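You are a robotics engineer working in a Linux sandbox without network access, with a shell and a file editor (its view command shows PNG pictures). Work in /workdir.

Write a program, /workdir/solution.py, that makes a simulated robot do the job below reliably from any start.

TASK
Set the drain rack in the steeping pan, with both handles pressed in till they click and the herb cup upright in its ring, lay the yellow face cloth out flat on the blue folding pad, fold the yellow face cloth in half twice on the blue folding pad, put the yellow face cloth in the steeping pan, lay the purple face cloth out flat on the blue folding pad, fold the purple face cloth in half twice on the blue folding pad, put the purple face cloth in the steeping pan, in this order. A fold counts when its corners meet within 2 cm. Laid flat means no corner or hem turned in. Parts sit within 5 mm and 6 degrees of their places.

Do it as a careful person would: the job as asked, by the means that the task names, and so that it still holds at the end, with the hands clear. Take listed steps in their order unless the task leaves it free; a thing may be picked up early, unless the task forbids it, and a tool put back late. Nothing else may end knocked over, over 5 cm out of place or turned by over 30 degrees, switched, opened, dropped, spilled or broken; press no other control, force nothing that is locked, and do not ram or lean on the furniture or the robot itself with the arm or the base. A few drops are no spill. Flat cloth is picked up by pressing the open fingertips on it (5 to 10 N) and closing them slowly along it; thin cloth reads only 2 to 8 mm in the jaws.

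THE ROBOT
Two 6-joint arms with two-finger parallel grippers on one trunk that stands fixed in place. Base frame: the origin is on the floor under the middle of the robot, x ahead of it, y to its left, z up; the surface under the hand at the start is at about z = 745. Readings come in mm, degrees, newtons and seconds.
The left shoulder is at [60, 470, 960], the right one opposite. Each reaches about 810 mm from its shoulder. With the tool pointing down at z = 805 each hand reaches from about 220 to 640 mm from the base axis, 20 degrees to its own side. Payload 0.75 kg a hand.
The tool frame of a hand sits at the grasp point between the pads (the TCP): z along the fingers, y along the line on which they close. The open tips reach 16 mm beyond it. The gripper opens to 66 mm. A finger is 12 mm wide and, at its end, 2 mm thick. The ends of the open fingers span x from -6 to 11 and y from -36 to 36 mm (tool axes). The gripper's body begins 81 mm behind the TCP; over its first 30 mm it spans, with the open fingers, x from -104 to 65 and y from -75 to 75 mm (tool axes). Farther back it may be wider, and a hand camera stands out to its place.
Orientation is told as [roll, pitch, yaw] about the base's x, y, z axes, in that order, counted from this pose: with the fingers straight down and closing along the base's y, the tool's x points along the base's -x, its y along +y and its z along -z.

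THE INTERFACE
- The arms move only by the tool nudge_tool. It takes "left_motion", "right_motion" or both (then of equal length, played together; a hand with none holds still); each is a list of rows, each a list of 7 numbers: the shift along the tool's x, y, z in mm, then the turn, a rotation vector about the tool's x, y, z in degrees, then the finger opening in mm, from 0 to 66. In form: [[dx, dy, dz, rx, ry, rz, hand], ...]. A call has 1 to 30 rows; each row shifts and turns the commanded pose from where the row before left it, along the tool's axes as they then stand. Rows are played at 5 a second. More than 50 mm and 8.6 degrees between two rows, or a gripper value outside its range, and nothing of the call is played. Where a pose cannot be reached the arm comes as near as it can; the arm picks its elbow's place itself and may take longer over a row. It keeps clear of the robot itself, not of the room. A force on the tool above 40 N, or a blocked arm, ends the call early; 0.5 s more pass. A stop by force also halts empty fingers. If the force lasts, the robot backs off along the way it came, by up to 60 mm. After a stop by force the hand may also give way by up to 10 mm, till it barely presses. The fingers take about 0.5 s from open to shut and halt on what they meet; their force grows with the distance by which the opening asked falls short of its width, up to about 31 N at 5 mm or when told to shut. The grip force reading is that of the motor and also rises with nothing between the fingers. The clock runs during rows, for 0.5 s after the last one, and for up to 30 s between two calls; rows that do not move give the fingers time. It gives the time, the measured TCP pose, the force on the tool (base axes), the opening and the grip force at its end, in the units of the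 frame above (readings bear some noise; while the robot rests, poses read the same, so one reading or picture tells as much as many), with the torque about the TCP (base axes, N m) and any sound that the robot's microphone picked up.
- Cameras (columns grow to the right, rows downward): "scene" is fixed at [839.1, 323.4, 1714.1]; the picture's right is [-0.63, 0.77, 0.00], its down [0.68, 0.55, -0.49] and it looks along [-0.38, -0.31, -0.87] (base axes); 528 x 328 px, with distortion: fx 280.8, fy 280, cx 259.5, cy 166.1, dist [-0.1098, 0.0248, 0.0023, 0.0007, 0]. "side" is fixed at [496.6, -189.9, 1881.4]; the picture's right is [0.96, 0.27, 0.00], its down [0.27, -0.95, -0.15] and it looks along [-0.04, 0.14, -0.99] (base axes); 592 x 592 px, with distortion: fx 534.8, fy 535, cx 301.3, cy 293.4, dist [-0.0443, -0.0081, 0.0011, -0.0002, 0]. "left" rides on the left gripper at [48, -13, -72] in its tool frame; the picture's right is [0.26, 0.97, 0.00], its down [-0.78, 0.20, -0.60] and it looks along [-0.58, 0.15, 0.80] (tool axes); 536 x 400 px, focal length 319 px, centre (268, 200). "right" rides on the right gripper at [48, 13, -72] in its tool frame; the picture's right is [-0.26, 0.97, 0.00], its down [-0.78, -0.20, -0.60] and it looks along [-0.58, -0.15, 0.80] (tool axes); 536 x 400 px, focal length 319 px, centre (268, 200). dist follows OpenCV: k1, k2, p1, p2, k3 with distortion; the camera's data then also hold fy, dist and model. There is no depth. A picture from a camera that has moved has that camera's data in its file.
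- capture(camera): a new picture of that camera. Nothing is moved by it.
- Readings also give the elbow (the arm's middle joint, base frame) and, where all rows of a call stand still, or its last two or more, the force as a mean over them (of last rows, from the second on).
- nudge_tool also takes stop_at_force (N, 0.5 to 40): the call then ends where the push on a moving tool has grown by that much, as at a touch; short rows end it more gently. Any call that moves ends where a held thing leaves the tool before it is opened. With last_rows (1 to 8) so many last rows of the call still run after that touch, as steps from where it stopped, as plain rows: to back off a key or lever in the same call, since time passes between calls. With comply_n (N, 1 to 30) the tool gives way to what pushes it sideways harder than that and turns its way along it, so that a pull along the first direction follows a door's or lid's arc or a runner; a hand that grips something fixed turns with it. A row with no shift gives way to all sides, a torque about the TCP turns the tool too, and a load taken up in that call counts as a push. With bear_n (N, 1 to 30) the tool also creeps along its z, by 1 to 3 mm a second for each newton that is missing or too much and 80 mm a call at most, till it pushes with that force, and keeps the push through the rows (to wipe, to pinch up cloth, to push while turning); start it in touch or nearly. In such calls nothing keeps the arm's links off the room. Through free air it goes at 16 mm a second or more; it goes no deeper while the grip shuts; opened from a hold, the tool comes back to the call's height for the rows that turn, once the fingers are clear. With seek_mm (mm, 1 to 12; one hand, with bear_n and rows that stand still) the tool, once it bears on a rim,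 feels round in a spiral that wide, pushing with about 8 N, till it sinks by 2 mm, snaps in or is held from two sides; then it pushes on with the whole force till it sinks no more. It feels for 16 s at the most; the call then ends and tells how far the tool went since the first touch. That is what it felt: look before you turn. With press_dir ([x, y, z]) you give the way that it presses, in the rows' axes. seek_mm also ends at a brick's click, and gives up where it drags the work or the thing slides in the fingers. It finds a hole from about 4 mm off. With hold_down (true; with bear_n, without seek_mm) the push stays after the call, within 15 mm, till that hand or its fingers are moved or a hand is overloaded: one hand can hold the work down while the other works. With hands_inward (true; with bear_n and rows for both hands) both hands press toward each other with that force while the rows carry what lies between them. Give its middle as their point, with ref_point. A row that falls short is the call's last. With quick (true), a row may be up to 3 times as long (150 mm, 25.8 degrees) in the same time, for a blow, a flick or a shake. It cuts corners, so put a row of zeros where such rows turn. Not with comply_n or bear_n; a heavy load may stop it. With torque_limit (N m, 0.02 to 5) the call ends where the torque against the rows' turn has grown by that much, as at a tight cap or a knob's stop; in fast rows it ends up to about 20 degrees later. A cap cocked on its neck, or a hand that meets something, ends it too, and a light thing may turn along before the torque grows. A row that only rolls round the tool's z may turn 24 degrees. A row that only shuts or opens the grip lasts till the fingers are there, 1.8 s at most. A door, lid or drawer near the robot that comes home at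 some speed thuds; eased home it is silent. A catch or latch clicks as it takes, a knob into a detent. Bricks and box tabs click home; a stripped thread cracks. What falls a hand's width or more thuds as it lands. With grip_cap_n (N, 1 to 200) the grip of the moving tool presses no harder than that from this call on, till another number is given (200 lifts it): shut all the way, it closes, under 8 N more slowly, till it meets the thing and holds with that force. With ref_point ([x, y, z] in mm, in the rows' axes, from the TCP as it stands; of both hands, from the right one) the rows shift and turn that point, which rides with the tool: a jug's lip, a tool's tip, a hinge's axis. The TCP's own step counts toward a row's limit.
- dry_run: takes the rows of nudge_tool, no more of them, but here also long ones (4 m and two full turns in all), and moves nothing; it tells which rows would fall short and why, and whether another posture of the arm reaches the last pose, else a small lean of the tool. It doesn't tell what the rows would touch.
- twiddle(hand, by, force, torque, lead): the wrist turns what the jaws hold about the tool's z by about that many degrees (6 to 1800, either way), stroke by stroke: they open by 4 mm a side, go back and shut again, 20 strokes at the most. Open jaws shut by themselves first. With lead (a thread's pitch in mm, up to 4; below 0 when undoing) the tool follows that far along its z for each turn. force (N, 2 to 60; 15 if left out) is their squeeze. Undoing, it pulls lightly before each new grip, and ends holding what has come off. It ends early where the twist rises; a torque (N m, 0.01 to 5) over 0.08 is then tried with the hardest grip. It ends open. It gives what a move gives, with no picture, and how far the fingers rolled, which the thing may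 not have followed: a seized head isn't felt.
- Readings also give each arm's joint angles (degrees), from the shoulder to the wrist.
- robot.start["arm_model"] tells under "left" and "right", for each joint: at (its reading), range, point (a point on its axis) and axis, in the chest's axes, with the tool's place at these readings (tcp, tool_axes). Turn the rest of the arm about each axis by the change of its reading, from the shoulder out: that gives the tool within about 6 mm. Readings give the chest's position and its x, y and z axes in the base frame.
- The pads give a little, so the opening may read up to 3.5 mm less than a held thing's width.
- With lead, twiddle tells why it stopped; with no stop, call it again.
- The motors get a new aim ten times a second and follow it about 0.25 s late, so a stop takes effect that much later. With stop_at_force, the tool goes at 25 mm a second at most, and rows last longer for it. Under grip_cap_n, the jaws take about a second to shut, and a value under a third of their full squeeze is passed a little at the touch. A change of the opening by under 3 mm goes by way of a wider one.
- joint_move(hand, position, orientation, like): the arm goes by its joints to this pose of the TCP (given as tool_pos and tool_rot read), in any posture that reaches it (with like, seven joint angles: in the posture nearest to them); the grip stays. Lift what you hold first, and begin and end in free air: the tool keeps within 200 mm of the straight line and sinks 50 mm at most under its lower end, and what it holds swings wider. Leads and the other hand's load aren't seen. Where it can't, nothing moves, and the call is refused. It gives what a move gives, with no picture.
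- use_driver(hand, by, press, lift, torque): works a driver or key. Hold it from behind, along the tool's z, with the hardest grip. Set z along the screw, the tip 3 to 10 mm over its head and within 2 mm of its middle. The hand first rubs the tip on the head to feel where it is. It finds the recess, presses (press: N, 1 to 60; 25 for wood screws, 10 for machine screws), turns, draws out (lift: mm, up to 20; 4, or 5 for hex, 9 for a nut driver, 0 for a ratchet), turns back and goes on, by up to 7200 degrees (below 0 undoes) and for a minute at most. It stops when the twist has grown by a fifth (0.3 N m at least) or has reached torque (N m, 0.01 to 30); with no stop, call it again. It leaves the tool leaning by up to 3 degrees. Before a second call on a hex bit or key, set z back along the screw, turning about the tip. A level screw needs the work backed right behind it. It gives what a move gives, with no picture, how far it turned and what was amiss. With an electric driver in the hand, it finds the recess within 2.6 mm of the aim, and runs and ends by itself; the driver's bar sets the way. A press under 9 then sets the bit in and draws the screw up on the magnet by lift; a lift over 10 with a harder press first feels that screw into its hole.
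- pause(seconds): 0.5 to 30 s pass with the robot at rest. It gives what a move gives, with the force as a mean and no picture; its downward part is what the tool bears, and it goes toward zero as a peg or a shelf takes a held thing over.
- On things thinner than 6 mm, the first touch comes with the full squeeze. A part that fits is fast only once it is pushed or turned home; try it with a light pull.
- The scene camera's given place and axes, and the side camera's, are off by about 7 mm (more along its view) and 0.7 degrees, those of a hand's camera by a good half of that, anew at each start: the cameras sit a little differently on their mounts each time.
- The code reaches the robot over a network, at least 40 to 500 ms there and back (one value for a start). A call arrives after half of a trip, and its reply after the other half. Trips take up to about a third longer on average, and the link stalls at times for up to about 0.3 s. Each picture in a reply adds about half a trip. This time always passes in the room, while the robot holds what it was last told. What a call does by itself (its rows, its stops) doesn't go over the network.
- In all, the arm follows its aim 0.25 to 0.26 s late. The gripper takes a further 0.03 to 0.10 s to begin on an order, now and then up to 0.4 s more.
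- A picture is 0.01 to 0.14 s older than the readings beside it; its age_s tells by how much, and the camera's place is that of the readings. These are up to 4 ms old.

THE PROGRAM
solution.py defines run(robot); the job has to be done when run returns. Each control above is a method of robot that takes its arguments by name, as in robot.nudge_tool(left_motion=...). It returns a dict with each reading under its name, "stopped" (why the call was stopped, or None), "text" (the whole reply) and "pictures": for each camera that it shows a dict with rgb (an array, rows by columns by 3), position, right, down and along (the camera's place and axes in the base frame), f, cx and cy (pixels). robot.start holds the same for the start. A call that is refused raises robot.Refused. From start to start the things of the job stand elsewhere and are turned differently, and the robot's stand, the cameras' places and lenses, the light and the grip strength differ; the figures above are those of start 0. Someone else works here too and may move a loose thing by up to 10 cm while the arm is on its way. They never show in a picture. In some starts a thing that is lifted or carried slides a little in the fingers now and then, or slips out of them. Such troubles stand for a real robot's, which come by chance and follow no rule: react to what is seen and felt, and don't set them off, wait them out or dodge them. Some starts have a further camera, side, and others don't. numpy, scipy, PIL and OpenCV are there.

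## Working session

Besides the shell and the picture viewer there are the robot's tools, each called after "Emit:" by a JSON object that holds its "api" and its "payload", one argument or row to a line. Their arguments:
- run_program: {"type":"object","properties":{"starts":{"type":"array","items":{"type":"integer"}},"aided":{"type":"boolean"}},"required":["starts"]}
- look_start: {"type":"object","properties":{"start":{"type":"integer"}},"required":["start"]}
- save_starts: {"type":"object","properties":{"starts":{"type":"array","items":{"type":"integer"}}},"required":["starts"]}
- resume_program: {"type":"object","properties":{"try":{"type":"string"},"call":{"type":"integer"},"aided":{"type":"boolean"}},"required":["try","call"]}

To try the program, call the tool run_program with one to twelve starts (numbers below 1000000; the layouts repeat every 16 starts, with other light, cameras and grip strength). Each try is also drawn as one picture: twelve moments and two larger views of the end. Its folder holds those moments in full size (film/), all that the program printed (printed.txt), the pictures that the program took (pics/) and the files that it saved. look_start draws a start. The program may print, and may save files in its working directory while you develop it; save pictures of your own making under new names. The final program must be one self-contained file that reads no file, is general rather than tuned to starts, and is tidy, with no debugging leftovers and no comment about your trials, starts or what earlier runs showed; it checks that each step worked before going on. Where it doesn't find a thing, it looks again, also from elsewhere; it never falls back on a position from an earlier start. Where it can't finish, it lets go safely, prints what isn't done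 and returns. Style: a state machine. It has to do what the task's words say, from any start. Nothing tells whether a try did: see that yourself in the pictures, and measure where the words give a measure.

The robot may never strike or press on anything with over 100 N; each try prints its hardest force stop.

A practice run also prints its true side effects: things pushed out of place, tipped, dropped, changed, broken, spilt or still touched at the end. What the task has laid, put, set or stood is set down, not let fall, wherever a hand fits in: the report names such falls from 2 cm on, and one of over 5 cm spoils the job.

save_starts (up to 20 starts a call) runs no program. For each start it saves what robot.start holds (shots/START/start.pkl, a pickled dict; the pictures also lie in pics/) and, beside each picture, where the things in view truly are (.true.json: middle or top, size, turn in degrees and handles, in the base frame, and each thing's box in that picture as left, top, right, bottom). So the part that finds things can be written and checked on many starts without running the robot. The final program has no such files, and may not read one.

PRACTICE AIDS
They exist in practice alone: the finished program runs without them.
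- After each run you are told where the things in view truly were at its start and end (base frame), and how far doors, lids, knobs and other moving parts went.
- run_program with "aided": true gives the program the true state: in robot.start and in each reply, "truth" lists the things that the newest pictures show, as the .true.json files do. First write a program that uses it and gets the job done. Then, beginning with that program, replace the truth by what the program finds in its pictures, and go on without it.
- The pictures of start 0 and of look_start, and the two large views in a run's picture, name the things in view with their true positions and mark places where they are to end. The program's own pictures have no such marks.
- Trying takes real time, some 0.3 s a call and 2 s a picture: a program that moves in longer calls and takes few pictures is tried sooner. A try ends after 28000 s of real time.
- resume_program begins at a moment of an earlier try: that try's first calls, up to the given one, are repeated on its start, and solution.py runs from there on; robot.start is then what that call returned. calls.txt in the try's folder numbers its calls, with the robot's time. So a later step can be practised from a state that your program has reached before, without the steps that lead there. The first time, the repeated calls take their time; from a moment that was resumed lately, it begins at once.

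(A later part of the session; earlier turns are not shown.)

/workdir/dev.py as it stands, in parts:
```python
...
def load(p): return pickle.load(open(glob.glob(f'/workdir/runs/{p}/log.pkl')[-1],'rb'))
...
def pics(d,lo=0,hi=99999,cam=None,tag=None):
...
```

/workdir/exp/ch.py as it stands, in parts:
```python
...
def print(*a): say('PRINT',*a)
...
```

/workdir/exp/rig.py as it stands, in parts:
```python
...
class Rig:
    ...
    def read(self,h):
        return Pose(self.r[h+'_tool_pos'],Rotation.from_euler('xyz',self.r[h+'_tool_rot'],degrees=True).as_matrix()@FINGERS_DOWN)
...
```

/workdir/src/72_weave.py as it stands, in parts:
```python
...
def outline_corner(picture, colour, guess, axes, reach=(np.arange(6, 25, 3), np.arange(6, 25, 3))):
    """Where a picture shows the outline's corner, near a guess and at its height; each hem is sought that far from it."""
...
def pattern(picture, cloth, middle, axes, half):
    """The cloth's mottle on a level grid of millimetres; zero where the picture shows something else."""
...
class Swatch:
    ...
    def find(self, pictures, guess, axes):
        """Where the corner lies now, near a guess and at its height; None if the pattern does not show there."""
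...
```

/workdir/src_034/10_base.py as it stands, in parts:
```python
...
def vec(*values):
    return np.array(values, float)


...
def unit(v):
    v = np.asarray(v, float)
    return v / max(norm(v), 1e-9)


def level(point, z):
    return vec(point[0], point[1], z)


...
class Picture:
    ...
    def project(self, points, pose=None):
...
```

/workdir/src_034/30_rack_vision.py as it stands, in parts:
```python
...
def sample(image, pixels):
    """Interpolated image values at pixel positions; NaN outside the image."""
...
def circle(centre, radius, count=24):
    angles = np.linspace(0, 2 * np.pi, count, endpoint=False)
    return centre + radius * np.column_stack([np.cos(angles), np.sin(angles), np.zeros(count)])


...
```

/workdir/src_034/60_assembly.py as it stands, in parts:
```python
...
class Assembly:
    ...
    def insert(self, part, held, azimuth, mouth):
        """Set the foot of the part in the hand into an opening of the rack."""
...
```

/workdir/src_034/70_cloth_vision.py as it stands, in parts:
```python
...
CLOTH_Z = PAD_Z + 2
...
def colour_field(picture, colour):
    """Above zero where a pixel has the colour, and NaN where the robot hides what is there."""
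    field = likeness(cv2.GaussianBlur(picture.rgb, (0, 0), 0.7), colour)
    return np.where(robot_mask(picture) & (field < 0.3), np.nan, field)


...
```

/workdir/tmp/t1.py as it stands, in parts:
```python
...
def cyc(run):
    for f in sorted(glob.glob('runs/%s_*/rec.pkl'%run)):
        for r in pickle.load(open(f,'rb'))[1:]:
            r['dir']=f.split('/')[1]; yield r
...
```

```bash
cd /workdir; cat tmp/y2.py; echo ------; cat tmp/x11.py; echo ------; cat tmp/t1.py; echo -----; cat dv.py; diff src_034/72_weave.py src/72_weave.py
```

```text
import sys; sys.path.insert(0,'tmp')
from t1 import *
for r in cyc(sys.argv[1]):
    E=r.get('ev',[]); H=[e for e in E if e['kind']=='hem']
    if not H or any(e['kind']=='mid' for e in E): continue
    e=H[-1]; h=e['true']; A=lambda x:I(e['axes']@x)
    if h is None: continue
    print(f"{r['start']}{r['colour'][0]} n{len(H)} #{e['n']} j{r['fold_once_Pr']['jaw']:.1f},{r['fold_once_Pl']['jaw']:.1f} R{A(h[1]-h[0])} L{A(h[2]-h[3])} r{None if e['r'] is None else I(e['r'])} sw{[round(s[0],2) for s in r['sw'][-4:]]}".replace(', ',','))
------
import sys; sys.path.insert(0,'tmp')
from t1 import *
from dv import *
np.set_printoptions(precision=1,suppress=True,linewidth=200)
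D=[]
for r in cyc('034'):
    E=r.get('ev',[]); col=r['colour']; F=[e for e in E if e['kind']=='flat']
    if not F: continue
    F=F[0]; FP=pics(r['dir'],r['looks'][0]['n'][0],F['n'],['left','right']); flat=F['est']
    SW={k:Swatch(FP,col,flat[k],np.array([unit(flat[j]-flat[k]) for j in(k^1,3-k)])) for k in(1,2)}
    for e in [e for e in E if e['kind']=='hem' and e['true'] is not None and e['r'] is not None][:3]:
        n=e['n']; ax=e['axes']
        for side,u,l,a in(('right',1,0,ax),('left',2,3,ax*[[1],[-1]])):
            row=[side=='left',e['true'][u][2],*(a@(e['true'][u]-e['true'][l]))]
            for p in pics(r['dir'],n-5,n,[side])[-2:]:
                f=SW[u].find([p],e['est'][u],a); row+=[SW[u].score,*(a@(f-e['true'][u]))] if f is not None else [np.nan]*3
            D.append(row)
D=np.array(D,float); np.save('tmp/x11.npy',D)
for s in(0,1):
    d=D[D[:,0]==s]; print(s,len(d),np.isnan(d).sum(0)); d=d[~np.isnan(d).any(1)]; print(np.median(d,0)[1:],'\n',1.48*np.median(abs(d-np.median(d,0)),0)[1:],'\n',d.std(0)[1:]); print('diff',(d[:,5:7]-d[:,8:10]).std(0),np.corrcoef(d[:,[1,2,3,5,6,8,9]].T)[:3,3:].round(1).tolist())
------
import pickle,glob,numpy as np,sys
I=lambda a:np.round(a).astype(int).tolist()
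sp=lambda c:np.linalg.norm(c[:,None,:2]-c[None,:,:2],axis=2).max()
def cyc(run):
    for f in sorted(glob.glob('runs/%s_*/rec.pkl'%run)):
        for r in pickle.load(open(f,'rb'))[1:]:
            r['dir']=f.split('/')[1]; yield r
if __name__=='__main__':
  for r in cyc(sys.argv[1]):
    E=r.get('ev',[])
    for i,e in enumerate(E):
        if e['kind']!='scoop' or e['true'] is None: continue
        b=[x for x in E[:i] if x['kind']=='stack'][-1]['true']; a=[x for x in E[i:] if x['kind'] in('stack','pan0')]
        s=f"{r['start']}{r['colour'][0]} c{r['v']['cap']} {e['v']} adv{e['adv']:.0f} got{(e['shut']-e['spot'])@e['inward']:.0f} jaw{e['jaw']:.1f} y{I((b-e['shut'])[:,1])} lift y{I((e['true']-e['tips'])[:,1])} z{I((e['true']-e['tips'])[:,2])} w{sp(b):.0f}"
        if a and a[0]['true'] is not None:
            s+=f">{sp(a[0]['true']):.0f} {'PAN lay%d'%r['v']['st_lay'] if a[0]['kind']=='pan0' else ''}"
        print(s.replace(', ',','))
-----
from dev import *
for f in sorted(glob.glob('/workdir/src/[2-9]*.py')): exec(open(f).read())
3c3
< # ---------------------------------------------------------------- finding a corner again by the cloth's pattern
---
> # ---------------------------------------------------------------- finding the corners of a folded cloth
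8,10c8,18
< def outline_corner(picture, colour, guess, axes):
<     """Where one picture shows the outline's corner, near a guess and at its height; the axes run along its hems."""
<     field, across, along = colour_field(picture, colour), np.arange(-36, 36.0, 0.5), np.arange(8, 33.0, 3)
---
> def hem_offsets(picture, field, starts, inward):
>     """How far inward from each start the cloth begins, for those starts where that shows."""
>     across = np.arange(-36, 36, 0.5)
>     values = sample(field, picture.project(starts[:, None] + across[:, None] * inward))
>     first = np.argmax(ndimage.minimum_filter1d(np.nan_to_num(values), 5, origin=-2) > 0, 1)
>     return across[first[(first > 4) & (values[np.arange(len(starts)), first - 4] < 0)]]
> 
> 
> def outline_corner(picture, colour, guess, axes, reach=(np.arange(6, 25, 3), np.arange(6, 25, 3))):
>     """Where a picture shows the outline's corner, near a guess and at its height; each hem is sought that far from it."""
>     field = colour_field(picture, colour)
12,16c20,22
<         for hem, inward in (axes, axes[::-1]):
<             values = sample(field, picture.project(guess + along[:, None, None] * hem + across[:, None] * inward))
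<             first = np.argmax(ndimage.minimum_filter1d(np.nan_to_num(values), 5, origin=-2) > 0, 1)
<             seen = (first > 4) & (values[np.arange(len(along)), first - 4] < 0)
<             if seen.sum() < 5:
---
>         for (inward, hem), along in zip((axes, axes[::-1]), reach):
>             offsets = hem_offsets(picture, field, guess + along[:, None] * hem, inward)
>             if 2 * len(offsets) < len(along):
18,19c24
<             slope = np.clip(np.polyfit(along[seen], across[first[seen]], 1)[0], -0.1, 0.1)
<             guess = guess + inward * np.median(across[first[seen]] - slope * along[seen])
---
>             guess = guess + inward * np.median(offsets)
22a28,32
> def lower_corner(picture, colour, guess, axes):
>     """The outline's corner where the lowest layer may stand out by no more than a narrow strip along its near hem."""
>     return outline_corner(picture, colour, level(guess, CLOTH_Z + 2), axes, (np.arange(6, 19, 3), vec(2.5, 3, 3.5)))
> 
> 
36c46
<     """The pattern beside one corner of a flat cloth. It shows on both faces; axes run along the corner's two hems."""
---
>     """The pattern at some insets from one corner of a flat cloth. It shows on both faces; axes run along the two hems."""
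38,40c48,49
<     def __init__(self, pictures, colour, corner, axes):
<         self.colour, self.patterns = colour, []
<         self.INSET = vec(SWATCH + 4, SWATCH + 4)
---
>     def __init__(self, pictures, colour, corner, axes, insets=((28, 28),)):
>         self.colour, self.inset, self.patterns = colour, np.mean(insets, 0), []
43,45c52,55
<             if seen is not None:
<                 around = pattern(picture, colour_field(picture, colour), seen + self.INSET @ axes, axes, SWATCH + 10)
<                 self.patterns.append(around[10:-10, 10:-10])
---
>             for inset in np.array(insets) if seen is not None else ():
>                 known = pattern(picture, colour_field(picture, colour), seen + inset @ axes, axes, SWATCH + 10)[10:-10, 10:-10]
>                 if np.mean(known != 0) > 0.65:
>                     self.patterns.append((inset, known))
49c59
<         matches, middle = [(0, None)], guess + self.INSET @ axes
---
>         matches, middle = [(0, None)], guess + self.inset @ axes
55c65
<                 for known in self.patterns:
---
>                 for inset, known in self.patterns:
57c67
<                     matches.append((score, middle + (vec(*at) - SEARCH - self.INSET) @ turned))
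---
>                     matches.append((score, middle + (vec(*at) - SEARCH - inset) @ turned))
59c69
<         return corner if self.score > 0.31 else None
---
>         return corner if self.score > 0.34 else None
```

```bash
cd /workdir; ./py tmp/y2.py 035 | cut -c1-150; cat exp/ch.py | head -80
```

```text
120y n5 #434 j2.6,3.5 R[6,-8] L[4,-9] rNone sw[0.27,0.41,0.32,0.24]
120y n1 #492 j4.0,3.5 R[52,-8] L[62,-12] rNone sw[0.25,0.28,0.24,0.25]
120y n2 #564 j2.7,5.4 R[-1,-7] L[4,-15] rNone sw[0.42,0.58,0.29,0.29]
121y n2 #239 j2.8,3.3 R[8,-13] L[7,-11] rNone sw[0.42,0.46,0.32,0.34]
123y n1 #217 j4.1,2.4 R[24,-15] L[-5,-22] rNone sw[0.38,0.65,0.25,0.28]
124p n2 #330 j2.2,2.3 R[20,-14] L[6,-16] rNone sw[0.41,0.52,0.29,0.32]
124p n1 #376 j4.5,2.7 R[37,-10] L[-8,-21] rNone sw[0.3,0.55,0.33,0.3]
124p n4 #732 j3.5,3.9 R[5,-12] L[3,-14] r[[2,-17],[1,-15]] sw[0.57,0.56,0.46,0.48]
125y n1 #202 j4.5,5.9 R[17,-6] L[4,-19] rNone sw[0.28,0.66,0.23,0.28]
125p n7 #490 j3.0,3.6 R[6,-10] L[5,-17] rNone sw[0.42,0.5,0.32,0.3]
125p n3 #566 j2.7,3.6 R[12,-9] L[17,-24] rNone sw[0.53,0.49,0.3,0.26]
125p n2 #629 j2.8,3.7 R[10,-10] L[12,-14] rNone sw[0.5,0.46,0.33,0.32]
126y n1 #231 j2.5,3.5 R[21,-16] L[15,-17] rNone sw[0.36,0.6,0.32,0.27]
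126y n1 #304 j4.4,3.8 R[14,-15] L[10,-24] rNone sw[0.57,0.59,0.31,0.32]
126y n1 #360 j3.9,3.7 R[21,-21] L[15,-24] rNone sw[0.52,0.41,0.3,0.28]
126y n1 #419 j3.1,3.6 R[9,-14] L[12,-19] rNone sw[0.51,0.58,0.28,0.24]
127p n3 #365 j4.1,3.0 R[24,-22] L[8,-11] rNone sw[0.52,0.47,0.32,0.31]
127p n1 #416 j4.0,3.9 R[37,-8] L[26,-20] rNone sw[0.44,0.42,0.34,0.28]
127p n2 #512 j2.5,4.3 R[19,-14] L[12,-23] rNone sw[0.54,0.43,0.34,0.27]
127p n2 #571 j3.7,4.7 R[13,-13] L[13,-19] rNone sw[0.5,0.39,0.3,0.31]
127p n2 #637 j3.8,4.5 R[12,-12] L[19,-24] rNone sw[0.55,0.43,0.33,0.33]
127p n1 #688 j4.2,4.4 R[35,-17] L[18,-28] rNone sw[0.47,0.54,0.29,0.32]
127p n3 #781 j3.9,4.1 R[11,-16] L[12,-22] rNone sw[0.48,0.5,0.33,0.31]
128y n1 #202 j3.5,3.1 R[23,-19] L[8,-25] rNone sw[0.42,0.35,0.33,0.33]
128y n1 #379 j3.3,3.3 R[46,-10] L[30,-19] rNone sw[0.32,0.36,0.29,0.31]
128y n1 #484 j2.5,4.0 R[20,-10] L[12,-16] rNone sw[0.34,0.65,0.26,0.29]
128y n1 #535 j2.6,3.7 R[9,-6] L[20,-15] rNone sw[0.34,0.56,0.31,0.26]
128y n1 #591 j2.8,3.9 R[20,-13] L[13,-16] rNone sw[0.44,0.5,0.27,0.26]
128y n1 #642 j3.9,4.6 R[16,-17] L[14,-22] rNone sw[0.41,0.66,0.26,0.28]
128y n1 #693 j3.5,5.1 R[15,-15] L[18,-20] rNone sw[0.44,0.73,0.26,0.26]
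129p n1 #491 j2.3,2.7 R[26,-17] L[2,-19] rNone sw[0.5,0.57,0.26,0.25]
129p n2 #646 j4.3,2.6 R[10,-12] L[5,-18] rNone sw[0.33,0.61,0.34,0.33]
130y n5 #327 j3.4,2.3 R[5,-9] L[5,-13] rNone sw[0.28,0.41,0.32,0.28]
130p n1 #512 j2.7,3.6 R[23,-16] L[-11,-26] rNone sw[0.28,0.39,0.33,0.28]
130p n7 #639 j2.9,3.5 R[11,-13] L[-3,-10] r[[2,-11],[6,-15]] sw[0.34,0.55,0.35,0.54]
131y n7 #314 j4.8,3.1 R[8,-12] L[1,-12] r[[4,2],[6,-13]] sw[0.44,0.61,0.34,0.56]
131p n3 #587 j2.6,3.8 R[18,-13] L[39,-6] rNone sw[0.34,0.56,0.31,0.33]
import traceback
K={'yellow':0,'purple':1}
REC=[{}]
def rec(**k):
    REC[-1].update(k); pickle.dump(REC,open('rec.pkl','wb'))
def truth(W,tag,cam=None):
    b=W.body
    if cam: b.look(cam,tag)
    c=tsay(b,K[W.colour],None,tag); rec(**{tag:c,tag+'_n':b.robot.n}); return c
traced(Laundry,'hang','spread','fold_once','fold_twice','stow','recover','pull_free','stroke')
traced(Assembly,'survey','fit_handle','set_rack','fit_cup')
_ih=Part.in_hand
def _ih2(self,P,held):
    r=_ih(self,P,held)
    if r is not held: d=held.inverse()@r; say('   slid',d.p,rotvec(d.R))
    return r
Part.in_hand=_ih2
_lr=locate_rack
def locate_rack(picture,height,expected=None,trust=5.0):
    r=_lr(picture,height,expected,trust)
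    if r is not None and expected is not None and racks_apart(r,expected).max()>6: say('   rack off',picture.n,racks_apart(r,expected),trust)
    return r
_pinch=Laundry.pinch
def pinch2(self,*plans):
    b=self.body; self.pressed={}
    try: _pinch(self,*plans)
    finally:
        for p in plans:
            h=p.hand
            if h in self.pressed:
                say('  P',h.side[0],*(('corner',p.corner.point[:2].astype(int),int(p.corner.angle),'neat',int(10*p.corner.neatness),'hem',int(p.over_hem),'rel',int(wrap(p.azimuth+90-bearing(p.corner.outward),180)),'tab',int(p.tab)) if isinstance(p,CornerPinch) else ('scoop','skew',getattr(p,'skew',0),'roll',getattr(p,'roll',0))),'spot',p.spot[:2],'az',int(p.azimuth),'span',int(p.span),'lean',p.lean,'off',self.pressed[h][0],'F',self.pressed[h][1].round(),'shut',self.shut_at[h]-p.spot,'jaw',h.opening)
                if b.tag in('fold_once','fold_twice','stow'): rec(**{b.tag+'_P'+h.side[0]:dict(adv=p.advance,skew=getattr(p,'skew',0),roll=getattr(p,'roll',0),shut=self.shut_at[h],spot=p.spot,jaw=h.opening,F=self.pressed[h][1],off=self.pressed[h][0])})
        if b.tag=='stow': truth(self,b.tag+'_pinched',plans[0].hand)
Laundry.pinch=pinch2
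_lg=Laundry.let_go
def lg2(self,hands,*a):
    b=self.body
    if b.tag in('fold_once','fold_twice','stow','spread'):
        for h in hands:
            tilt=int(np.degrees(np.arccos(-h.pose.R[2,2])))
            say('  E',h.side[0],h.tips,'err',h.pose.p-h.goal.p,'F',h.force.round(),'way',int(norm(hands[h][0])),'tilt',tilt,h.opening)
            if b.tag!='spread': rec(**{b.tag+'_E'+h.side[0]:dict(tips=h.tips,err=h.pose.p-h.goal.p,tilt=tilt,jaw=h.opening)})
        if b.tag in('stow','fold_twice'): truth(self,b.tag+'_held',h)
    _lg(self,hands,*a)
Laundry.let_go=lg2
_find=Swatch.find
def find2(self,P,g,ax):
    r=_find(self,P,g,ax); say('  SW',round(self.score,2),r) if self.score<.4 else 0; REC[-1].setdefault('sw',[]).append((self.score,r,g))
    return r
Swatch.find=find2
CUR=[None]
_insp=Laundry.inspect
def insp2(W,*a):
    CUR[0]=W; b=W.body; p=_insp(W,*a); q=p.quad()
    say(f'I [{b.robot.n}]',b.tag or '-','area',int(100*p.area/SIDE**2),'flat',p.lies_flat(),'unseen',len(p.unseen),q and [c.point[:2].astype(int).tolist() for c in q],q and [int(10*c.neatness) for c in q]); tsay(b,K[W.colour])
    t=tcloth(b,K[W.colour]); W.true=t and np.array(t['own_corners'])
    REC[-1].setdefault('looks',[]).append(dict(state=b.state,n=[x.n for x in W.pictures.values()],true=W.true,quad=q and np.array([c.point for c in q]),area=p.area/SIDE**2,t=t)); rec()
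    return p
Laundry.inspect=insp2
_step=Job.step
def step2(J,state):
    b=J.body; b.state=b.tag=state.name
    if state is State.FOLD_ONCE:
        W=J.laundry; last=REC[-1]['looks'][-1]; c=W.true
        if c is not None:
            far=np.argsort(-c[:,0])[:2]; near=np.argsort(c[:,0])[:2]
            W.ix=[near[np.argmin(c[near,1])],far[np.argmin(c[far,1])],far[np.argmax(c[far,1])],near[np.argmax(c[near,1])]]
            W.off=np.append(np.median((c[W.ix]-last['quad'])[:,:2],0),0)
        REC.append(dict(colour=W.colour,start=start_no(),pad=W.pad.p,ix=getattr(W,'ix',None),off=getattr(W,'off',None),looks=[last],moves=J.visits[State.LAY_OUT],shelf=W.shelf.p,v=variant(W))); say('== cloth',W.colour,REC[-1]['v'])
    if state is State.FIND_PAD: brief(b); say('ASSEMBLED',b.robot.n)
    if state in(State.STOW,State.CHECK_CLOTH): rec(**{'other_'+state.name:np.array((tcloth(b,1-K[J.laundry.colour],b.fixed[-1]) or {}).get('own_corners',0))})
    if time.time()-b.robot.t0>LIMIT: say('TIME UP'); return State.DONE
    try: r=_step(J,state)
    except Exception: say(traceback.format_exc()[-600:]); r=J.recover(state)
    if r is not state: say('STATE',r.name,b.robot.n)
    return r
Job.step=step2
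LIMIT=2400
def variant(W): return {}
def print(*a): say('PRINT',*a)
```

```bash
cd /workdir; cat > tmp/z1.py <<'EOF'
import sys; sys.path.insert(0,'tmp')
from t1 import *
from dv import *
np.set_printoptions(precision=1,suppress=True,linewidth=200)
OLD=dict(globals()); exec(open('src_034/72_weave.py').read(),OLD)
k=0
for r in cyc('035'):
    E=r.get('ev',[]); H=[e for e in E if e['kind']=='hem']; col=r['colour']
    if not H or H[-1]['r'] is not None or H[-1]['true'] is None: continue
    k+=1
    if k%3: continue
    F=[e for e in E if e['kind']=='flat'][0]; e=H[-1]
    FP=pics(r['dir'],r['looks'][0]['n'][0],F['n'],['left','right']); flat=F['est']
    hems=[np.array([unit(flat[j]-flat[k_]) for j in(k_^1,3-k_)]) for k_ in range(4)]
    out=[]
    for side,u,a in(('right',1,e['axes']),('left',2,e['axes']*[[1],[-1]])):
        P=pics(r['dir'],e['n']-5,e['n'],[side])[-2:]
        s=''
        for S in(OLD['Swatch'],Swatch):
            w=S(FP,col,flat[u],hems[u]); s+=f" n{len(w.patterns)}"
            s+=str([round(float(np.mean((p if S is not Swatch else p[1])!=0)),2) for p in w.patterns])
            for p in P:
                w.find([p],e['true'][u],a); s+=f" {w.score:.2f}"
        out.append(s)
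    print(r['start'],col[0],e['n'],len(FP),'|'.join(out),flush=True)
EOF
timeout 500 ./py tmp/z1.py
```

```text
120 y 564 6  n2[0.9, 0.97] 0.47 0.47 n2[0.92, 0.97] 0.49 0.48| n2[0.97, 1.0] 0.30 0.30 n2[0.97, 0.99] 0.28 0.29
124 p 330 6  n3[0.94, 0.96, 0.96] 0.41 0.47 n3[0.96, 0.96, 0.97] 0.42 0.47| n2[0.95, 0.98] 0.37 0.34 n2[0.95, 0.96] 0.37 0.35
125 p 490 6  n2[0.88, 0.97] 0.49 0.47 n2[0.92, 0.97] 0.49 0.47| n2[0.9, 0.97] 0.27 0.29 n2[0.94, 0.99] 0.28 0.31
126 y 231 6  n2[0.94, 0.96] 0.60 0.64 n2[0.95, 0.96] 0.58 0.61| n3[0.97, 0.99, 1.0] 0.26 0.27 n3[0.97, 0.99, 0.99] 0.26 0.27
126 y 419 6  n2[0.97, 0.99] 0.58 0.59 n2[0.95, 0.98] 0.57 0.58| n2[0.95, 1.0] 0.24 0.24 n2[0.95, 0.99] 0.23 0.24
127 p 512 6  n2[0.93, 1.0] 0.44 0.46 n2[0.94, 0.98] 0.43 0.45| n2[0.87, 0.95] 0.27 0.32 n2[0.9, 0.96] 0.27 0.32
127 p 688 6  n2[0.93, 1.0] 0.36 0.48 n2[0.94, 0.98] 0.37 0.49| n2[0.92, 0.99] 0.33 0.27 n2[0.94, 0.98] 0.32 0.28
128 y 379 6  n2[0.93, 0.97] 0.31 0.25 n2[0.93, 0.98] 0.31 0.26| n2[0.96, 0.97] 0.35 0.36 n2[0.95, 0.97] 0.34 0.34
128 y 591 6  n2[0.9, 0.96] 0.40 0.47 n2[0.94, 0.97] 0.43 0.49| n2[0.91, 0.99] 0.24 0.27 n2[0.94, 0.98] 0.24 0.26
129 p 491 6  n2[0.91, 0.97] 0.59 0.58 n2[0.93, 0.97] 0.60 0.59| n2[0.95, 0.98] 0.28 0.27 n2[0.96, 0.99] 0.28 0.27
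130 p 512 6  n2[0.89, 0.95] 0.28 0.32 n2[0.92, 0.96] 0.29 0.35| n3[0.95, 0.98, 0.99] 0.33 0.30 n3[0.95, 0.98, 0.97] 0.33 0.31
```

```bash
cd /workdir; grep -n -A22 "def from_above" src_034/75_cloth.py | cut -c1-170; grep -n -A16 "def learn_corners" src_034/75_cloth.py | cut -c1-170; ./py tmp/v.py 035_start126 190 231 - 4 400 | tail -3
```

```text
414:    def from_above(self, corners):
415-        """Pictures taken straight over corners, each given with the ways inward from it."""
416-        R = tilted(0, -13)
417-        self.body.travel({hand: [Pose(corner + 10 * axes.sum(0) + UP * 200 - R @ hand.mount.p, R)]
418-                          for hand, (corner, axes) in corners.items()}, speed=220, spin=38, opening=OPEN)
419-        return {hand: self.body.look(hand) for hand in corners}
420-
421-    def ends(self):
422-        """For each end of the first fold: the hand there, its upper and its lower corner, and the ways inward."""
423-        return (self.body.left, 2, 3, self.axes * [[1], [-1]]), (self.body.right, 1, 0, self.axes)
424-
425-    def learn_corners(self):
426-        """Note where the corners of the flat cloth lie, and the pattern beside them."""
427-        body, flat = self.body, np.array([corner.point for corner in self.patch.quad()])
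428-        leftward = unit(flat[3] + flat[2] - flat[0] - flat[1])
429-        self.corners, self.axes = flat, np.array([np.cross(leftward, UP), leftward])
430-        pictures = list(self.pictures.values())
431-        near = self.from_above({hand: (flat[lower], axes) for hand, _, lower, axes in self.ends()})
432-        body.travel({hand: [hand.viewpoint(flat[upper] + 30 * (axes[1] - axes[0]), 270, 10)]
433-                     for hand, upper, _, axes in self.ends()}, speed=220, spin=38)
434-        pictures += [*near.values(), *map(body.look, body.hands)]
435-        self.swatches = {k: Swatch(pictures, self.colour, flat[k], np.array([unit(flat[j] - flat[k]) for j in (k ^ 1, 3 - k)]))
436-                         for k in (1, 2, 3)}
425:    def learn_corners(self):
426-        """Note where the corners of the flat cloth lie, and the pattern beside them."""
427-        body, flat = self.body, np.array([corner.point for corner in self.patch.quad()])
428-        leftward = unit(flat[3] + flat[2] - flat[0] - flat[1])
429-        self.corners, self.axes = flat, np.array([np.cross(leftward, UP), leftward])
430-        pictures = list(self.pictures.values())
431-        near = self.from_above({hand: (flat[lower], axes) for hand, _, lower, axes in self.ends()})
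432-        body.travel({hand: [hand.viewpoint(flat[upper] + 30 * (axes[1] - axes[0]), 270, 10)]
433-                     for hand, upper, _, axes in self.ends()}, speed=220, spin=38)
434-        pictures += [*near.values(), *map(body.look, body.hands)]
435-        self.swatches = {k: Swatch(pictures, self.colour, flat[k], np.array([unit(flat[j] - flat[k]) for j in (k ^ 1, 3 - k)]))
436-                         for k in (1, 2, 3)}
437-        for hand, _, lower, axes in self.ends():
438-            seen = outline_corner(near[hand], self.colour, flat[lower], axes)
439-            if seen is not None and norm(seen - flat[lower]) < 10:
440-                self.corners[lower] = seen
441-
10
```

View /workdir/tmp/a.png

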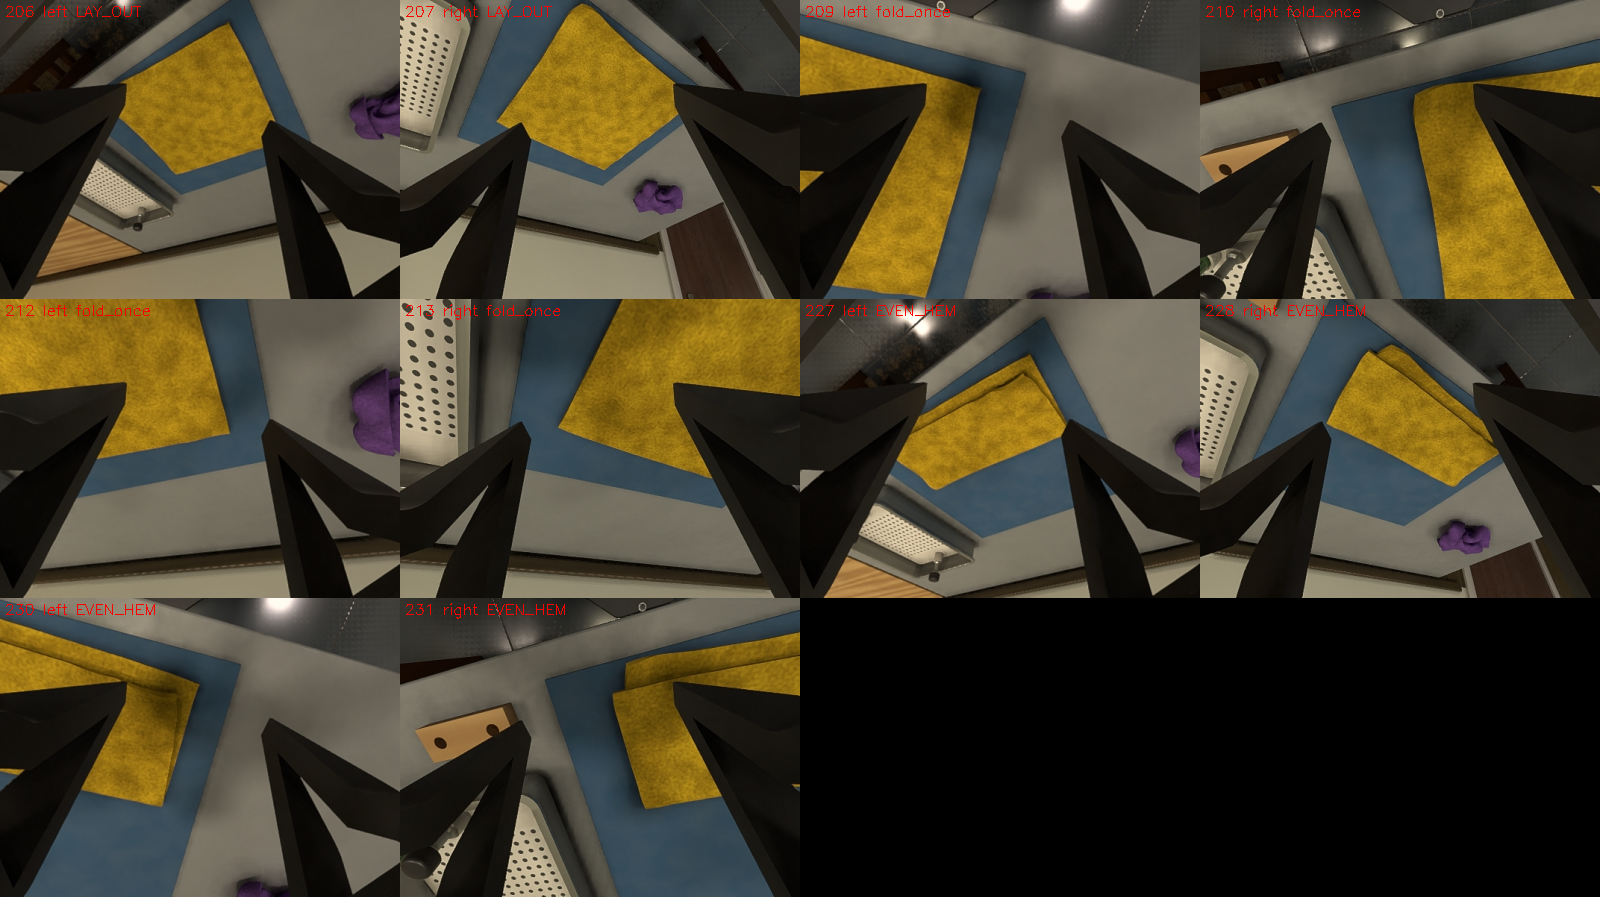

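```bash
cd /workdir; cat > tmp/z2.py <<'EOF'
import sys; sys.path.insert(0,'tmp')
from t1 import *
from dv import *
np.set_printoptions(precision=1,suppress=True,linewidth=200)
rows=[]
want={(126,231),(129,491),(128,591),(125,490)}
for r in cyc('035'):
    E=r.get('ev',[]); H=[e for e in E if e['kind']=='hem']; col=r['colour']
    if not H or (r['start'],H[-1]['n']) not in want: continue
    F=[e for e in E if e['kind']=='flat'][0]; e=H[-1]
    FP=pics(r['dir'],r['looks'][0]['n'][0],F['n'],['left','right']); flat=F['est']
    hems=[np.array([unit(flat[j]-flat[k_]) for j in(k_^1,3-k_)]) for k_ in range(4)]
    row=[]
    for side,u,a in(('left',2,e['axes']*[[1],[-1]]),('right',1,e['axes'])):
        P=pics(r['dir'],e['n']-5,e['n'],[side])[-2:]; p0=[p for p in FP if p.name==side][-1] if hasattr(FP[0],'name') else FP[-2 if side=='left' else -1]
        seen=outline_corner(p0,col,flat[u],hems[u]); print(seen-flat[u],e['true'][u])
        for p,c,ax in[(p0,seen,hems[u])]+[(p,e['true'][u],a) for p in P[-1:]]:
            row.append(pattern(p,colour_field(p,col),c+vec(40,40)@ax,ax,50))
    rows.append(np.hstack(row))
im=np.vstack(rows); cv2.imwrite('tmp/a.png',cv2.resize((im*127+128).astype(np.uint8),None,fx=3,fy=3,interpolation=cv2.INTER_NEAREST))
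EOF
timeout 500 ./py tmp/z2.py
```

```text
[ 1.5 -6.5  0. ] [325.3 100.9 766. ]
[-0.  4.  0.] [ 298.3 -163.1  764. ]
[ 2.9 -2.1  0. ] [347.  145.3 769. ]
[ 2.9 -1.7  0. ] [ 333.  -124.7  758. ]
[ 3.1 -5.   0. ] [340.5 143.2 769. ]
[2. 1. 0.] [ 338.5 -122.8  756. ]
[ 3.5 -5.7  0. ] [296.1  86.4 762. ]
[ 2.4 -0.7  0. ] [ 294.1 -182.6  757. ]
```

View /workdir/tmp/a.png

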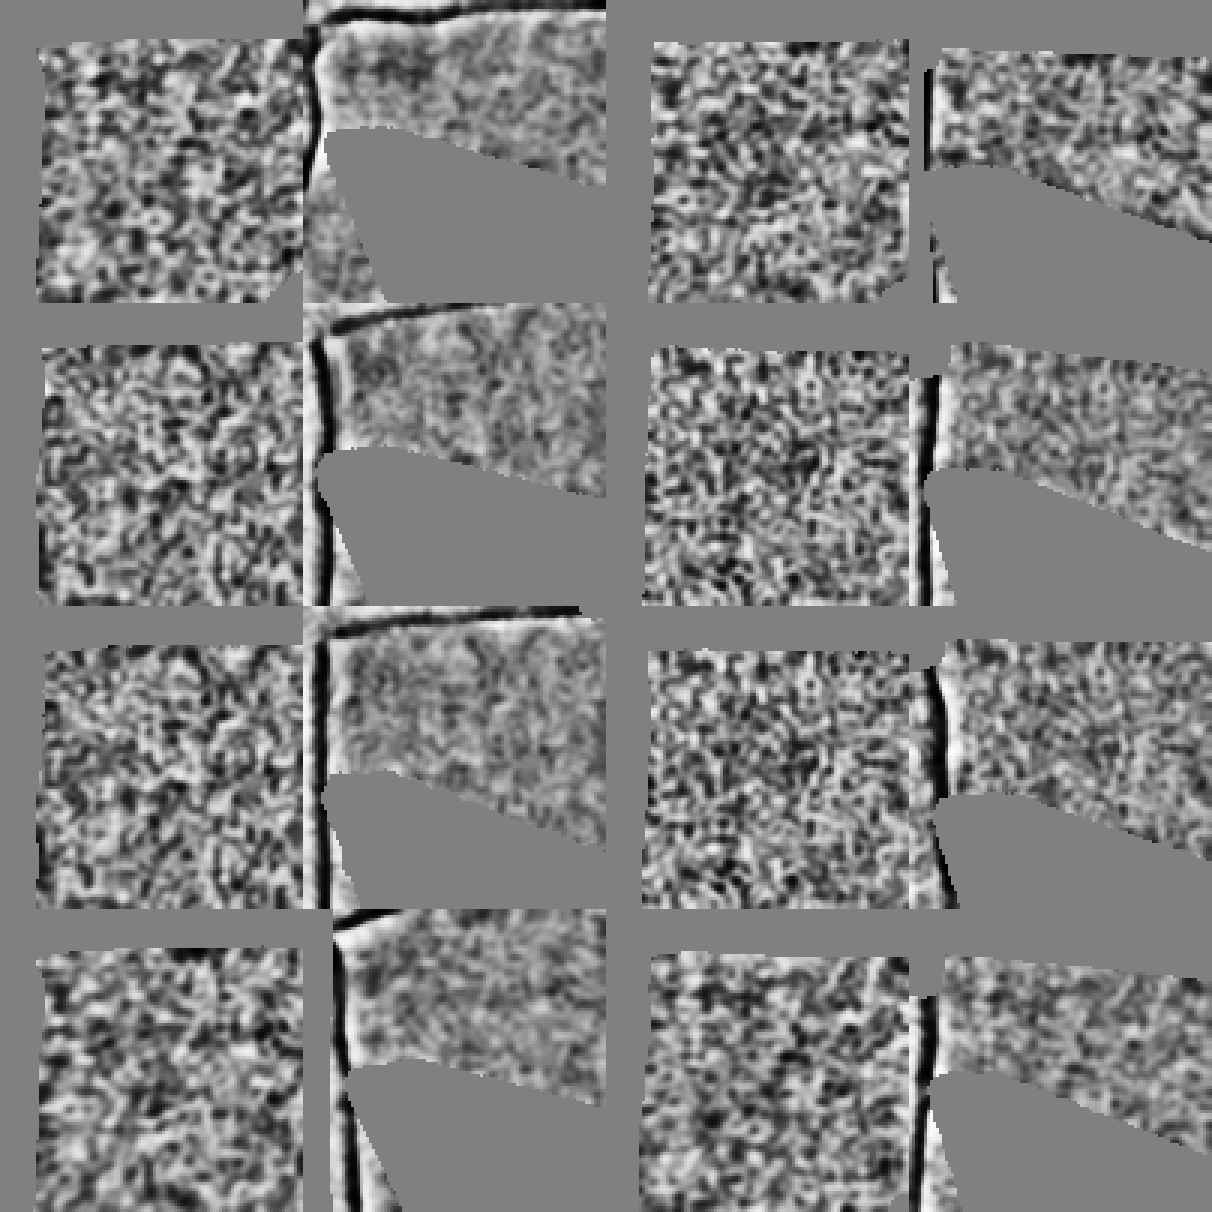

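```bash
cd /workdir; cat > tmp/z3.py <<'EOF'
import sys; sys.path.insert(0,'tmp')
from t1 import *
from dv import *
# cache: raw level patches (log brightness, mask) for known and seen
def raw(p,cloth,middle,axes,half):
    steps=np.arange(-half,half+1.0); px=p.project(middle+np.dstack(np.meshgrid(steps,steps))@axes)
    return (sample(cloth,px)>0.3).astype(np.uint8),np.log(np.nan_to_num(sample(p.rgb,px)).sum(-1)+8).astype(np.float32)
D=[]
for r in cyc('035'):
    E=r.get('ev',[]); col=r['colour']; F=[e for e in E if e['kind']=='flat']
    if not F: continue
    F=F[0]; FP=pics(r['dir'],r['looks'][0]['n'][0],F['n'],['left','right']); flat=F['est']
    hems=[np.array([unit(flat[j]-flat[k_]) for j in(k_^1,3-k_)]) for k_ in range(4)]
    KN={}
    for u in(1,2):
        KN[u]=[]
        for p in FP:
            s=outline_corner(p,col,flat[u],hems[u])
            if s is not None: KN[u].append(raw(p,colour_field(p,col),s+vec(40,40)@hems[u],hems[u],50))
    H=[e for e in E if e['kind']=='hem' and e['true'] is not None]
    for e in H[:1]+H[1:][-1:]:
        for side,u,l,a in(('right',1,0,e['axes']),('left',2,3,e['axes']*[[1],[-1]])):
            P=pics(r['dir'],e['n']-5,e['n'],[side])[-2:]; c=level(e['true'][u],CLOTH_Z+12)
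            D.append(dict(id=(r['start'],col[0],e['n'],side),known=KN[u],z=e['true'][u][2],seen=[raw(p,colour_field(p,col),c+vec(30,30)@a,a,80) for p in P]))
pickle.dump(D,open('tmp/z3.pkl','wb')); print(len(D))
EOF
timeout 550 ./py tmp/z3.py
cat > tmp/z4.py <<'EOF'
import pickle,numpy as np,cv2,sys
D=pickle.load(open('tmp/z3.pkl','rb'))
disc=lambda r:cv2.getStructuringElement(cv2.MORPH_ELLIPSE,(2*r+1,2*r+1))
G=lambda a,s:cv2.GaussianBlur(a,(0,0),s)
def pat(m,b,mode,f=1.0,c=4.0,loc=3.0):
    s=cv2.erode(m,disc(4)).astype(np.float32)
    fi,co=(G(b*s,k)/(G(s,k)+1e-4) for k in(f,c)); mo=(fi-co)*s
    if mode==0: return np.tanh(mo/(3*np.abs(mo).sum()/(s.sum()+1)+1e-4)).astype(np.float32)
    r=np.sqrt(G(mo*mo,loc)/(G(s,loc)+1e-4)+1e-8)
    if mode==1: return (mo/r).astype(np.float32)
    med=np.median(r[s>0]) if s.any() else 1
    return (mo/r*np.minimum(1,(1.5*med/r))**2).astype(np.float32)
def run(name,ins,half,**k):
    out={'left':[],'right':[]}
    for d in D:
        KN=[pat(*x,**k)[10+ins[1]-half[1]:10+ins[1]+half[1]+1,10+ins[0]-half[0]:10+ins[0]+half[0]+1] for x in d['known']]; KN=[x for x in KN if (x!=0).mean()>.65]
        row=[]
        for x in d['seen']:
            S=pat(*x,**k); t,f,e=0,0,(0,0)
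            for ang in range(-12,13,3):
                M=cv2.getRotationMatrix2D((50,50),ang,1); A=cv2.warpAffine(S,M,S.shape)
                for kn in KN:
                    R=cv2.matchTemplate(A,kn,cv2.TM_CCORR_NORMED); yy,xx=np.indices(R.shape); dx=xx+half[0]-ins[0]-50; dy=yy+half[1]-ins[1]-50
                    n=np.hypot(dx,dy)<11; v=np.where(n,R,0)
                    if v.max()>t: t=v.max(); i=v.argmax(); e=(dx.flat[i],dy.flat[i])
                    f=max(f,R[~n&(np.hypot(dx,dy)>14)].max())
            row+=[t,f,*e]
        out[d['id'][3]].append(row)
    s=name
    for side,o in out.items():
        o=np.array(o); s+=f" | {side[0]}"
        for j in(0,4): s+=f" t{np.percentile(o[:,j],[10,50]).round(2)} f{np.percentile(o[:,j+1],[50,99]).round(2)} ok{np.mean(o[:,j]>o[:,j+1]+.03):.2f}"
    print(s,flush=True); return out
if __name__=='__main__':
    run('base',(28,28),(24,24),mode=0)
    run('loc3',(28,28),(24,24),mode=1)
    run('loc3w',(28,28),(24,24),mode=2)
    run('loc3w c2.5',(28,28),(24,24),mode=2,c=2.5)
    run('loc3w c2.5 f.7',(28,28),(24,24),mode=2,c=2.5,f=.7)
EOF
timeout 500 ./py tmp/z4.py
```

```text
208
base | l t[0.22 0.35] f[0.29 0.4 ] ok0.62 t[0.24 0.35] f[0.28 0.43] ok0.66 | r t[0.34 0.44] f[0.28 0.4 ] ok0.95 t[0.37 0.47] f[0.27 0.36] ok0.97
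loc3 | l t[0.23 0.46] f[0.28 0.5 ] ok0.79 t[0.23 0.42] f[0.27 0.5 ] ok0.79 | r t[0.4  0.52] f[0.27 0.44] ok0.98 t[0.4  0.52] f[0.26 0.41] ok0.97
loc3w | l t[0.23 0.51] f[0.28 0.54] ok0.77 t[0.23 0.45] f[0.27 0.54] ok0.77 | r t[0.41 0.54] f[0.28 0.46] ok0.97 t[0.41 0.53] f[0.26 0.43] ok0.98
loc3w c2.5 | l t[0.2  0.43] f[0.23 0.49] ok0.76 t[0.2  0.41] f[0.23 0.49] ok0.77 | r t[0.3  0.45] f[0.22 0.34] ok0.94 t[0.33 0.46] f[0.22 0.3 ] ok0.96
loc3w c2.5 f.7 | l t[0.18 0.4 ] f[0.21 0.46] ok0.75 t[0.18 0.37] f[0.21 0.47] ok0.76 | r t[0.27 0.39] f[0.2  0.29] ok0.94 t[0.28 0.41] f[0.2  0.25] ok0.96
```

```bash
cd /workdir; cat > tmp/z5.py <<'EOF'
import sys; sys.path.insert(0,'tmp')
from z4 import *
def best(d,j,ins,half=(24,24),angs=range(-27,28,3),**k):
    KN=[pat(*x,**k)[10+ins[1]-half[1]:10+ins[1]+half[1]+1,10+ins[0]-half[0]:10+ins[0]+half[0]+1] for x in d['known']]; KN=[x for x in KN if (x!=0).mean()>.65]
    S=pat(*d['seen'][j],**k); B=(0,0,0,0)
    for ang in angs:
        A=cv2.warpAffine(S,cv2.getRotationMatrix2D((50,50),ang,1),S.shape)
        for kn in KN:
            _,s,_,at=cv2.minMaxLoc(cv2.matchTemplate(A,kn,cv2.TM_CCORR_NORMED))
            B=max(B,(round(s,2),ang,at[0]+half[0]-ins[0]-50,at[1]+half[1]-ins[1]-50))
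    return B
if __name__=='__main__':
  for d in D:
    if d['id'][3]!='left': continue
    b=[best(d,j,(28,28),mode=2) for j in(0,1)]
    if min(x[0] for x in b)<.38 or max(np.hypot(*x[2:]) for x in b)>10: print(*d['id'][:3],int(d['z']),len(d['known']),b,[best(d,j,(34,56),mode=2) for j in(0,1)])
EOF
timeout 500 ./py tmp/z5.py | sed 's/, /,/g'
```

```text
120 y 434 763 2 [(0.35,-6,-4,0),(0.31,-6,-4,2)] [(0.3,-6,-2,-2),(0.27,-24,-15,13)]
120 y 492 776 2 [(0.23,-15,-46,17),(0.23,3,-22,18)] [(0.25,9,-59,-49),(0.25,-3,-59,-51)]
122 y 267 761 2 [(0.4,-9,-3,4),(0.33,-9,-4,4)] [(0.45,-9,-2,0),(0.37,-15,-9,6)]
123 y 217 766 2 [(0.37,-15,-9,1),(0.33,-21,-15,4)] [(0.61,-12,-8,1),(0.52,-12,-9,-1)]
124 p 376 770 2 [(0.29,-24,-12,-2),(0.31,-27,-16,-2)] [(0.4,-9,-4,-7),(0.31,-6,-4,-9)]
125 y 202 777 2 [(0.29,-12,-21,8),(0.27,-18,-44,-3)] [(0.52,-6,-14,6),(0.29,-18,31,1)]
125 p 490 766 2 [(0.35,3,-9,-7),(0.35,0,-8,-4)] [(0.45,6,-9,-11),(0.31,-3,-4,-48)]
125 p 541 772 2 [(0.54,-6,-15,-10),(0.54,-6,-15,-9)] [(0.64,-6,-16,-10),(0.39,3,-11,-17)]
125 p 566 772 2 [(0.53,-6,-16,-7),(0.5,-6,-15,-6)] [(0.64,-6,-16,-11),(0.45,-6,-15,-9)]
125 p 617 769 3 [(0.49,0,-8,-11),(0.46,-3,-9,-8)] [(0.69,-3,-9,-10),(0.37,-3,-9,-8)]
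125 p 629 769 3 [(0.43,-3,-11,-6),(0.4,-3,-13,-5)] [(0.63,-3,-12,-8),(0.41,-6,-13,-7)]
125 p 685 767 2 [(0.4,-9,-12,-6),(0.5,-6,-11,-7)] [(0.57,-6,-10,-9),(0.37,-9,-13,-8)]
125 p 709 768 2 [(0.53,-3,-13,-6),(0.52,0,-11,-6)] [(0.64,-3,-13,-7),(0.39,-6,-14,-6)]
126 y 419 768 2 [(0.49,0,-8,-3),(0.37,0,-5,-1)] [(0.64,-3,-10,-2),(0.3,-3,-9,-2)]
127 y 217 767 3 [(0.63,-6,-7,-8),(0.52,-6,-6,-6)] [(0.68,-3,-4,-8),(0.44,-6,-5,-5)]
127 p 416 768 2 [(0.51,-3,-10,-11),(0.52,-3,-9,-10)] [(0.63,-3,-8,-11),(0.41,-3,-8,-10)]
127 p 499 768 2 [(0.53,-9,-14,-10),(0.52,-9,-13,-9)] [(0.66,-9,-15,-10),(0.43,-12,-15,-10)]
127 p 512 768 2 [(0.52,-6,-13,-10),(0.47,-6,-13,-9)] [(0.59,-3,-12,-12),(0.38,-6,-13,-12)]
127 p 558 770 3 [(0.51,-12,-14,-7),(0.49,-9,-14,-8)] [(0.68,-9,-13,-9),(0.45,-9,-13,-10)]
127 p 571 770 3 [(0.49,-3,-14,-9),(0.47,-6,-13,-6)] [(0.57,-3,-14,-9),(0.39,-3,-14,-8)]
127 p 624 771 3 [(0.51,-3,-17,-9),(0.51,-3,-16,-8)] [(0.59,-3,-16,-10),(0.36,3,-13,-12)]
127 p 637 771 3 [(0.48,-3,-14,-11),(0.43,-3,-14,-6)] [(0.6,-6,-15,-11),(0.44,-6,-15,-9)]
127 p 688 770 2 [(0.53,-6,-12,-17),(0.43,-3,-10,-18)] [(0.67,-6,-11,-18),(0.37,-3,-10,-19)]
127 p 755 767 3 [(0.57,-6,-9,-9),(0.54,-6,-9,-8)] [(0.69,-9,-10,-8),(0.44,-9,-10,-11)]
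127 p 781 770 3 [(0.45,-3,-12,-7),(0.41,-3,-12,-6)] [(0.58,0,-9,-9),(0.37,3,-8,-14)]
128 y 484 769 2 [(0.51,-3,-3,-3),(0.37,-3,-4,-5)] [(0.69,-6,-6,-3),(0.43,-3,-3,-5)]
128 y 642 769 2 [(0.49,-6,-10,-4),(0.35,-6,-9,-3)] [(0.56,-6,-9,-7),(0.42,-3,-7,-8)]
129 p 362 766 2 [(0.43,-3,-7,-9),(0.45,-3,-6,-7)] [(0.47,0,-6,-13),(0.35,-18,1,3)]
129 p 491 762 2 [(0.47,-9,-5,-10),(0.43,-9,-5,-6)] [(0.68,-9,-5,-12),(0.46,-6,-2,-12)]
130 y 271 759 2 [(0.45,-9,-2,-2),(0.31,-3,-2,-5)] [(0.48,-3,-1,-6),(0.26,21,45,-44)]
130 y 372 760 3 [(0.49,0,-3,-3),(0.36,-3,-4,-1)] [(0.69,-3,-5,-2),(0.35,-3,-5,-2)]
130 p 639 765 3 [(0.34,6,-3,-4),(0.35,6,-4,-4)] [(0.38,6,-3,-8),(0.25,9,28,-42)]
131 p 555 767 2 [(0.37,9,-11,-11),(0.44,6,-12,-9)] [(0.54,3,-16,-11),(0.43,3,-15,-8)]
131 p 587 767 2 [(0.35,15,-5,-11),(0.4,12,-8,-9)] [(0.5,21,0,-14),(0.37,0,-4,-33)]
131 p 633 768 2 [(0.55,-6,-11,-11),(0.58,-6,-11,-9)] [(0.66,-9,-13,-12),(0.46,-3,-9,-10)]
131 p 670 770 2 [(0.47,-6,-14,-9),(0.47,-3,-12,-8)] [(0.41,-6,-13,-11),(0.41,-9,-16,-7)]
```

```bash
cd /workdir; cat > tmp/z6.py <<'EOF'
import sys; sys.path.insert(0,'tmp')
from t1 import *
from dv import *
want=[(127,499),(127,624),(127,688),(125,541),(125,709),(131,633),(129,491),(128,642)]
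T=[]
for r in cyc('035'):
    for e in r.get('ev',[]):
        if e['kind']=='hem' and (r['start'],e['n']) in want:
            P=pics(r['dir'],e['n']-5,e['n'],['left'])[-2:]
            for p in P:
                px=p.project(e['true'][[2,3]]); c=px[0].astype(int); h=45 if p is P[0] else 70
                im=cv2.getRectSubPix(p.rgb.astype(np.uint8),(2*h,2*h),tuple(map(float,c))); im=cv2.resize(im,(360,360),interpolation=cv2.INTER_CUBIC)
                im=np.clip(im*(170/np.percentile(im,95)),0,255).astype(np.uint8)
                for q,col in zip(px,((255,0,0),(0,255,0))): cv2.circle(im,tuple(((q-c)*180/h+180).astype(int)),4,col,1)
                cv2.putText(im,f"{r['start']} {e['n']}",(4,14),0,.5,(255,255,255)); T.append(im)
            print(r['start'],e['n'],r['off'].round(),r['fold_once_Pl']['skew'],r['fold_once_Pl']['jaw'],(r['ev'][0]['est']-r['ev'][0]['true'])[:,:2].round().tolist())
im=np.vstack([np.hstack(T[i:i+4]) for i in range(0,len(T),4)]); cv2.imwrite('tmp/a.png',im[...,::-1])
EOF
timeout 200 ./py tmp/z6.py
```

```text
125 541 [-2. -2.  0.] 15 3.6 [[-1.0, -1.0], [3.0, -1.0], [-0.0, 3.0], [-1.0, -0.0]]
125 709 [-4. -1.  0.] 20 3.6 [[-3.0, -1.0], [1.0, -0.0], [1.0, 8.0], [-3.0, 1.0]]
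127 499 [-5.  7.  0.] 35 4.3 [[-3.0, 0.0], [-1.0, -5.0], [2.0, -1.0], [-0.0, 2.0]]
127 624 [-5.  5.  0.] 25 4.5 [[-2.0, -2.0], [-2.0, -7.0], [3.0, 2.0], [1.0, 1.0]]
127 688 [-4.  8.  0.] 40 4.4 [[-6.0, -2.0], [-2.0, -3.0], [1.0, 5.0], [-0.0, 2.0]]
128 642 [2. 2. 0.] 25 4.6 [[-3.0, -3.0], [-4.0, -1.0], [-1.0, 1.0], [0.0, 1.0]]
129 491 [-6.  4.  0.] 25 2.7 [[-2.0, -2.0], [0.0, -1.0], [1.0, 6.0], [-0.0, 3.0]]
131 633 [-6.  0.  0.] 35 4.1 [[-0.0, -1.0], [0.0, -3.0], [0.0, -0.0], [1.0, 2.0]]
```

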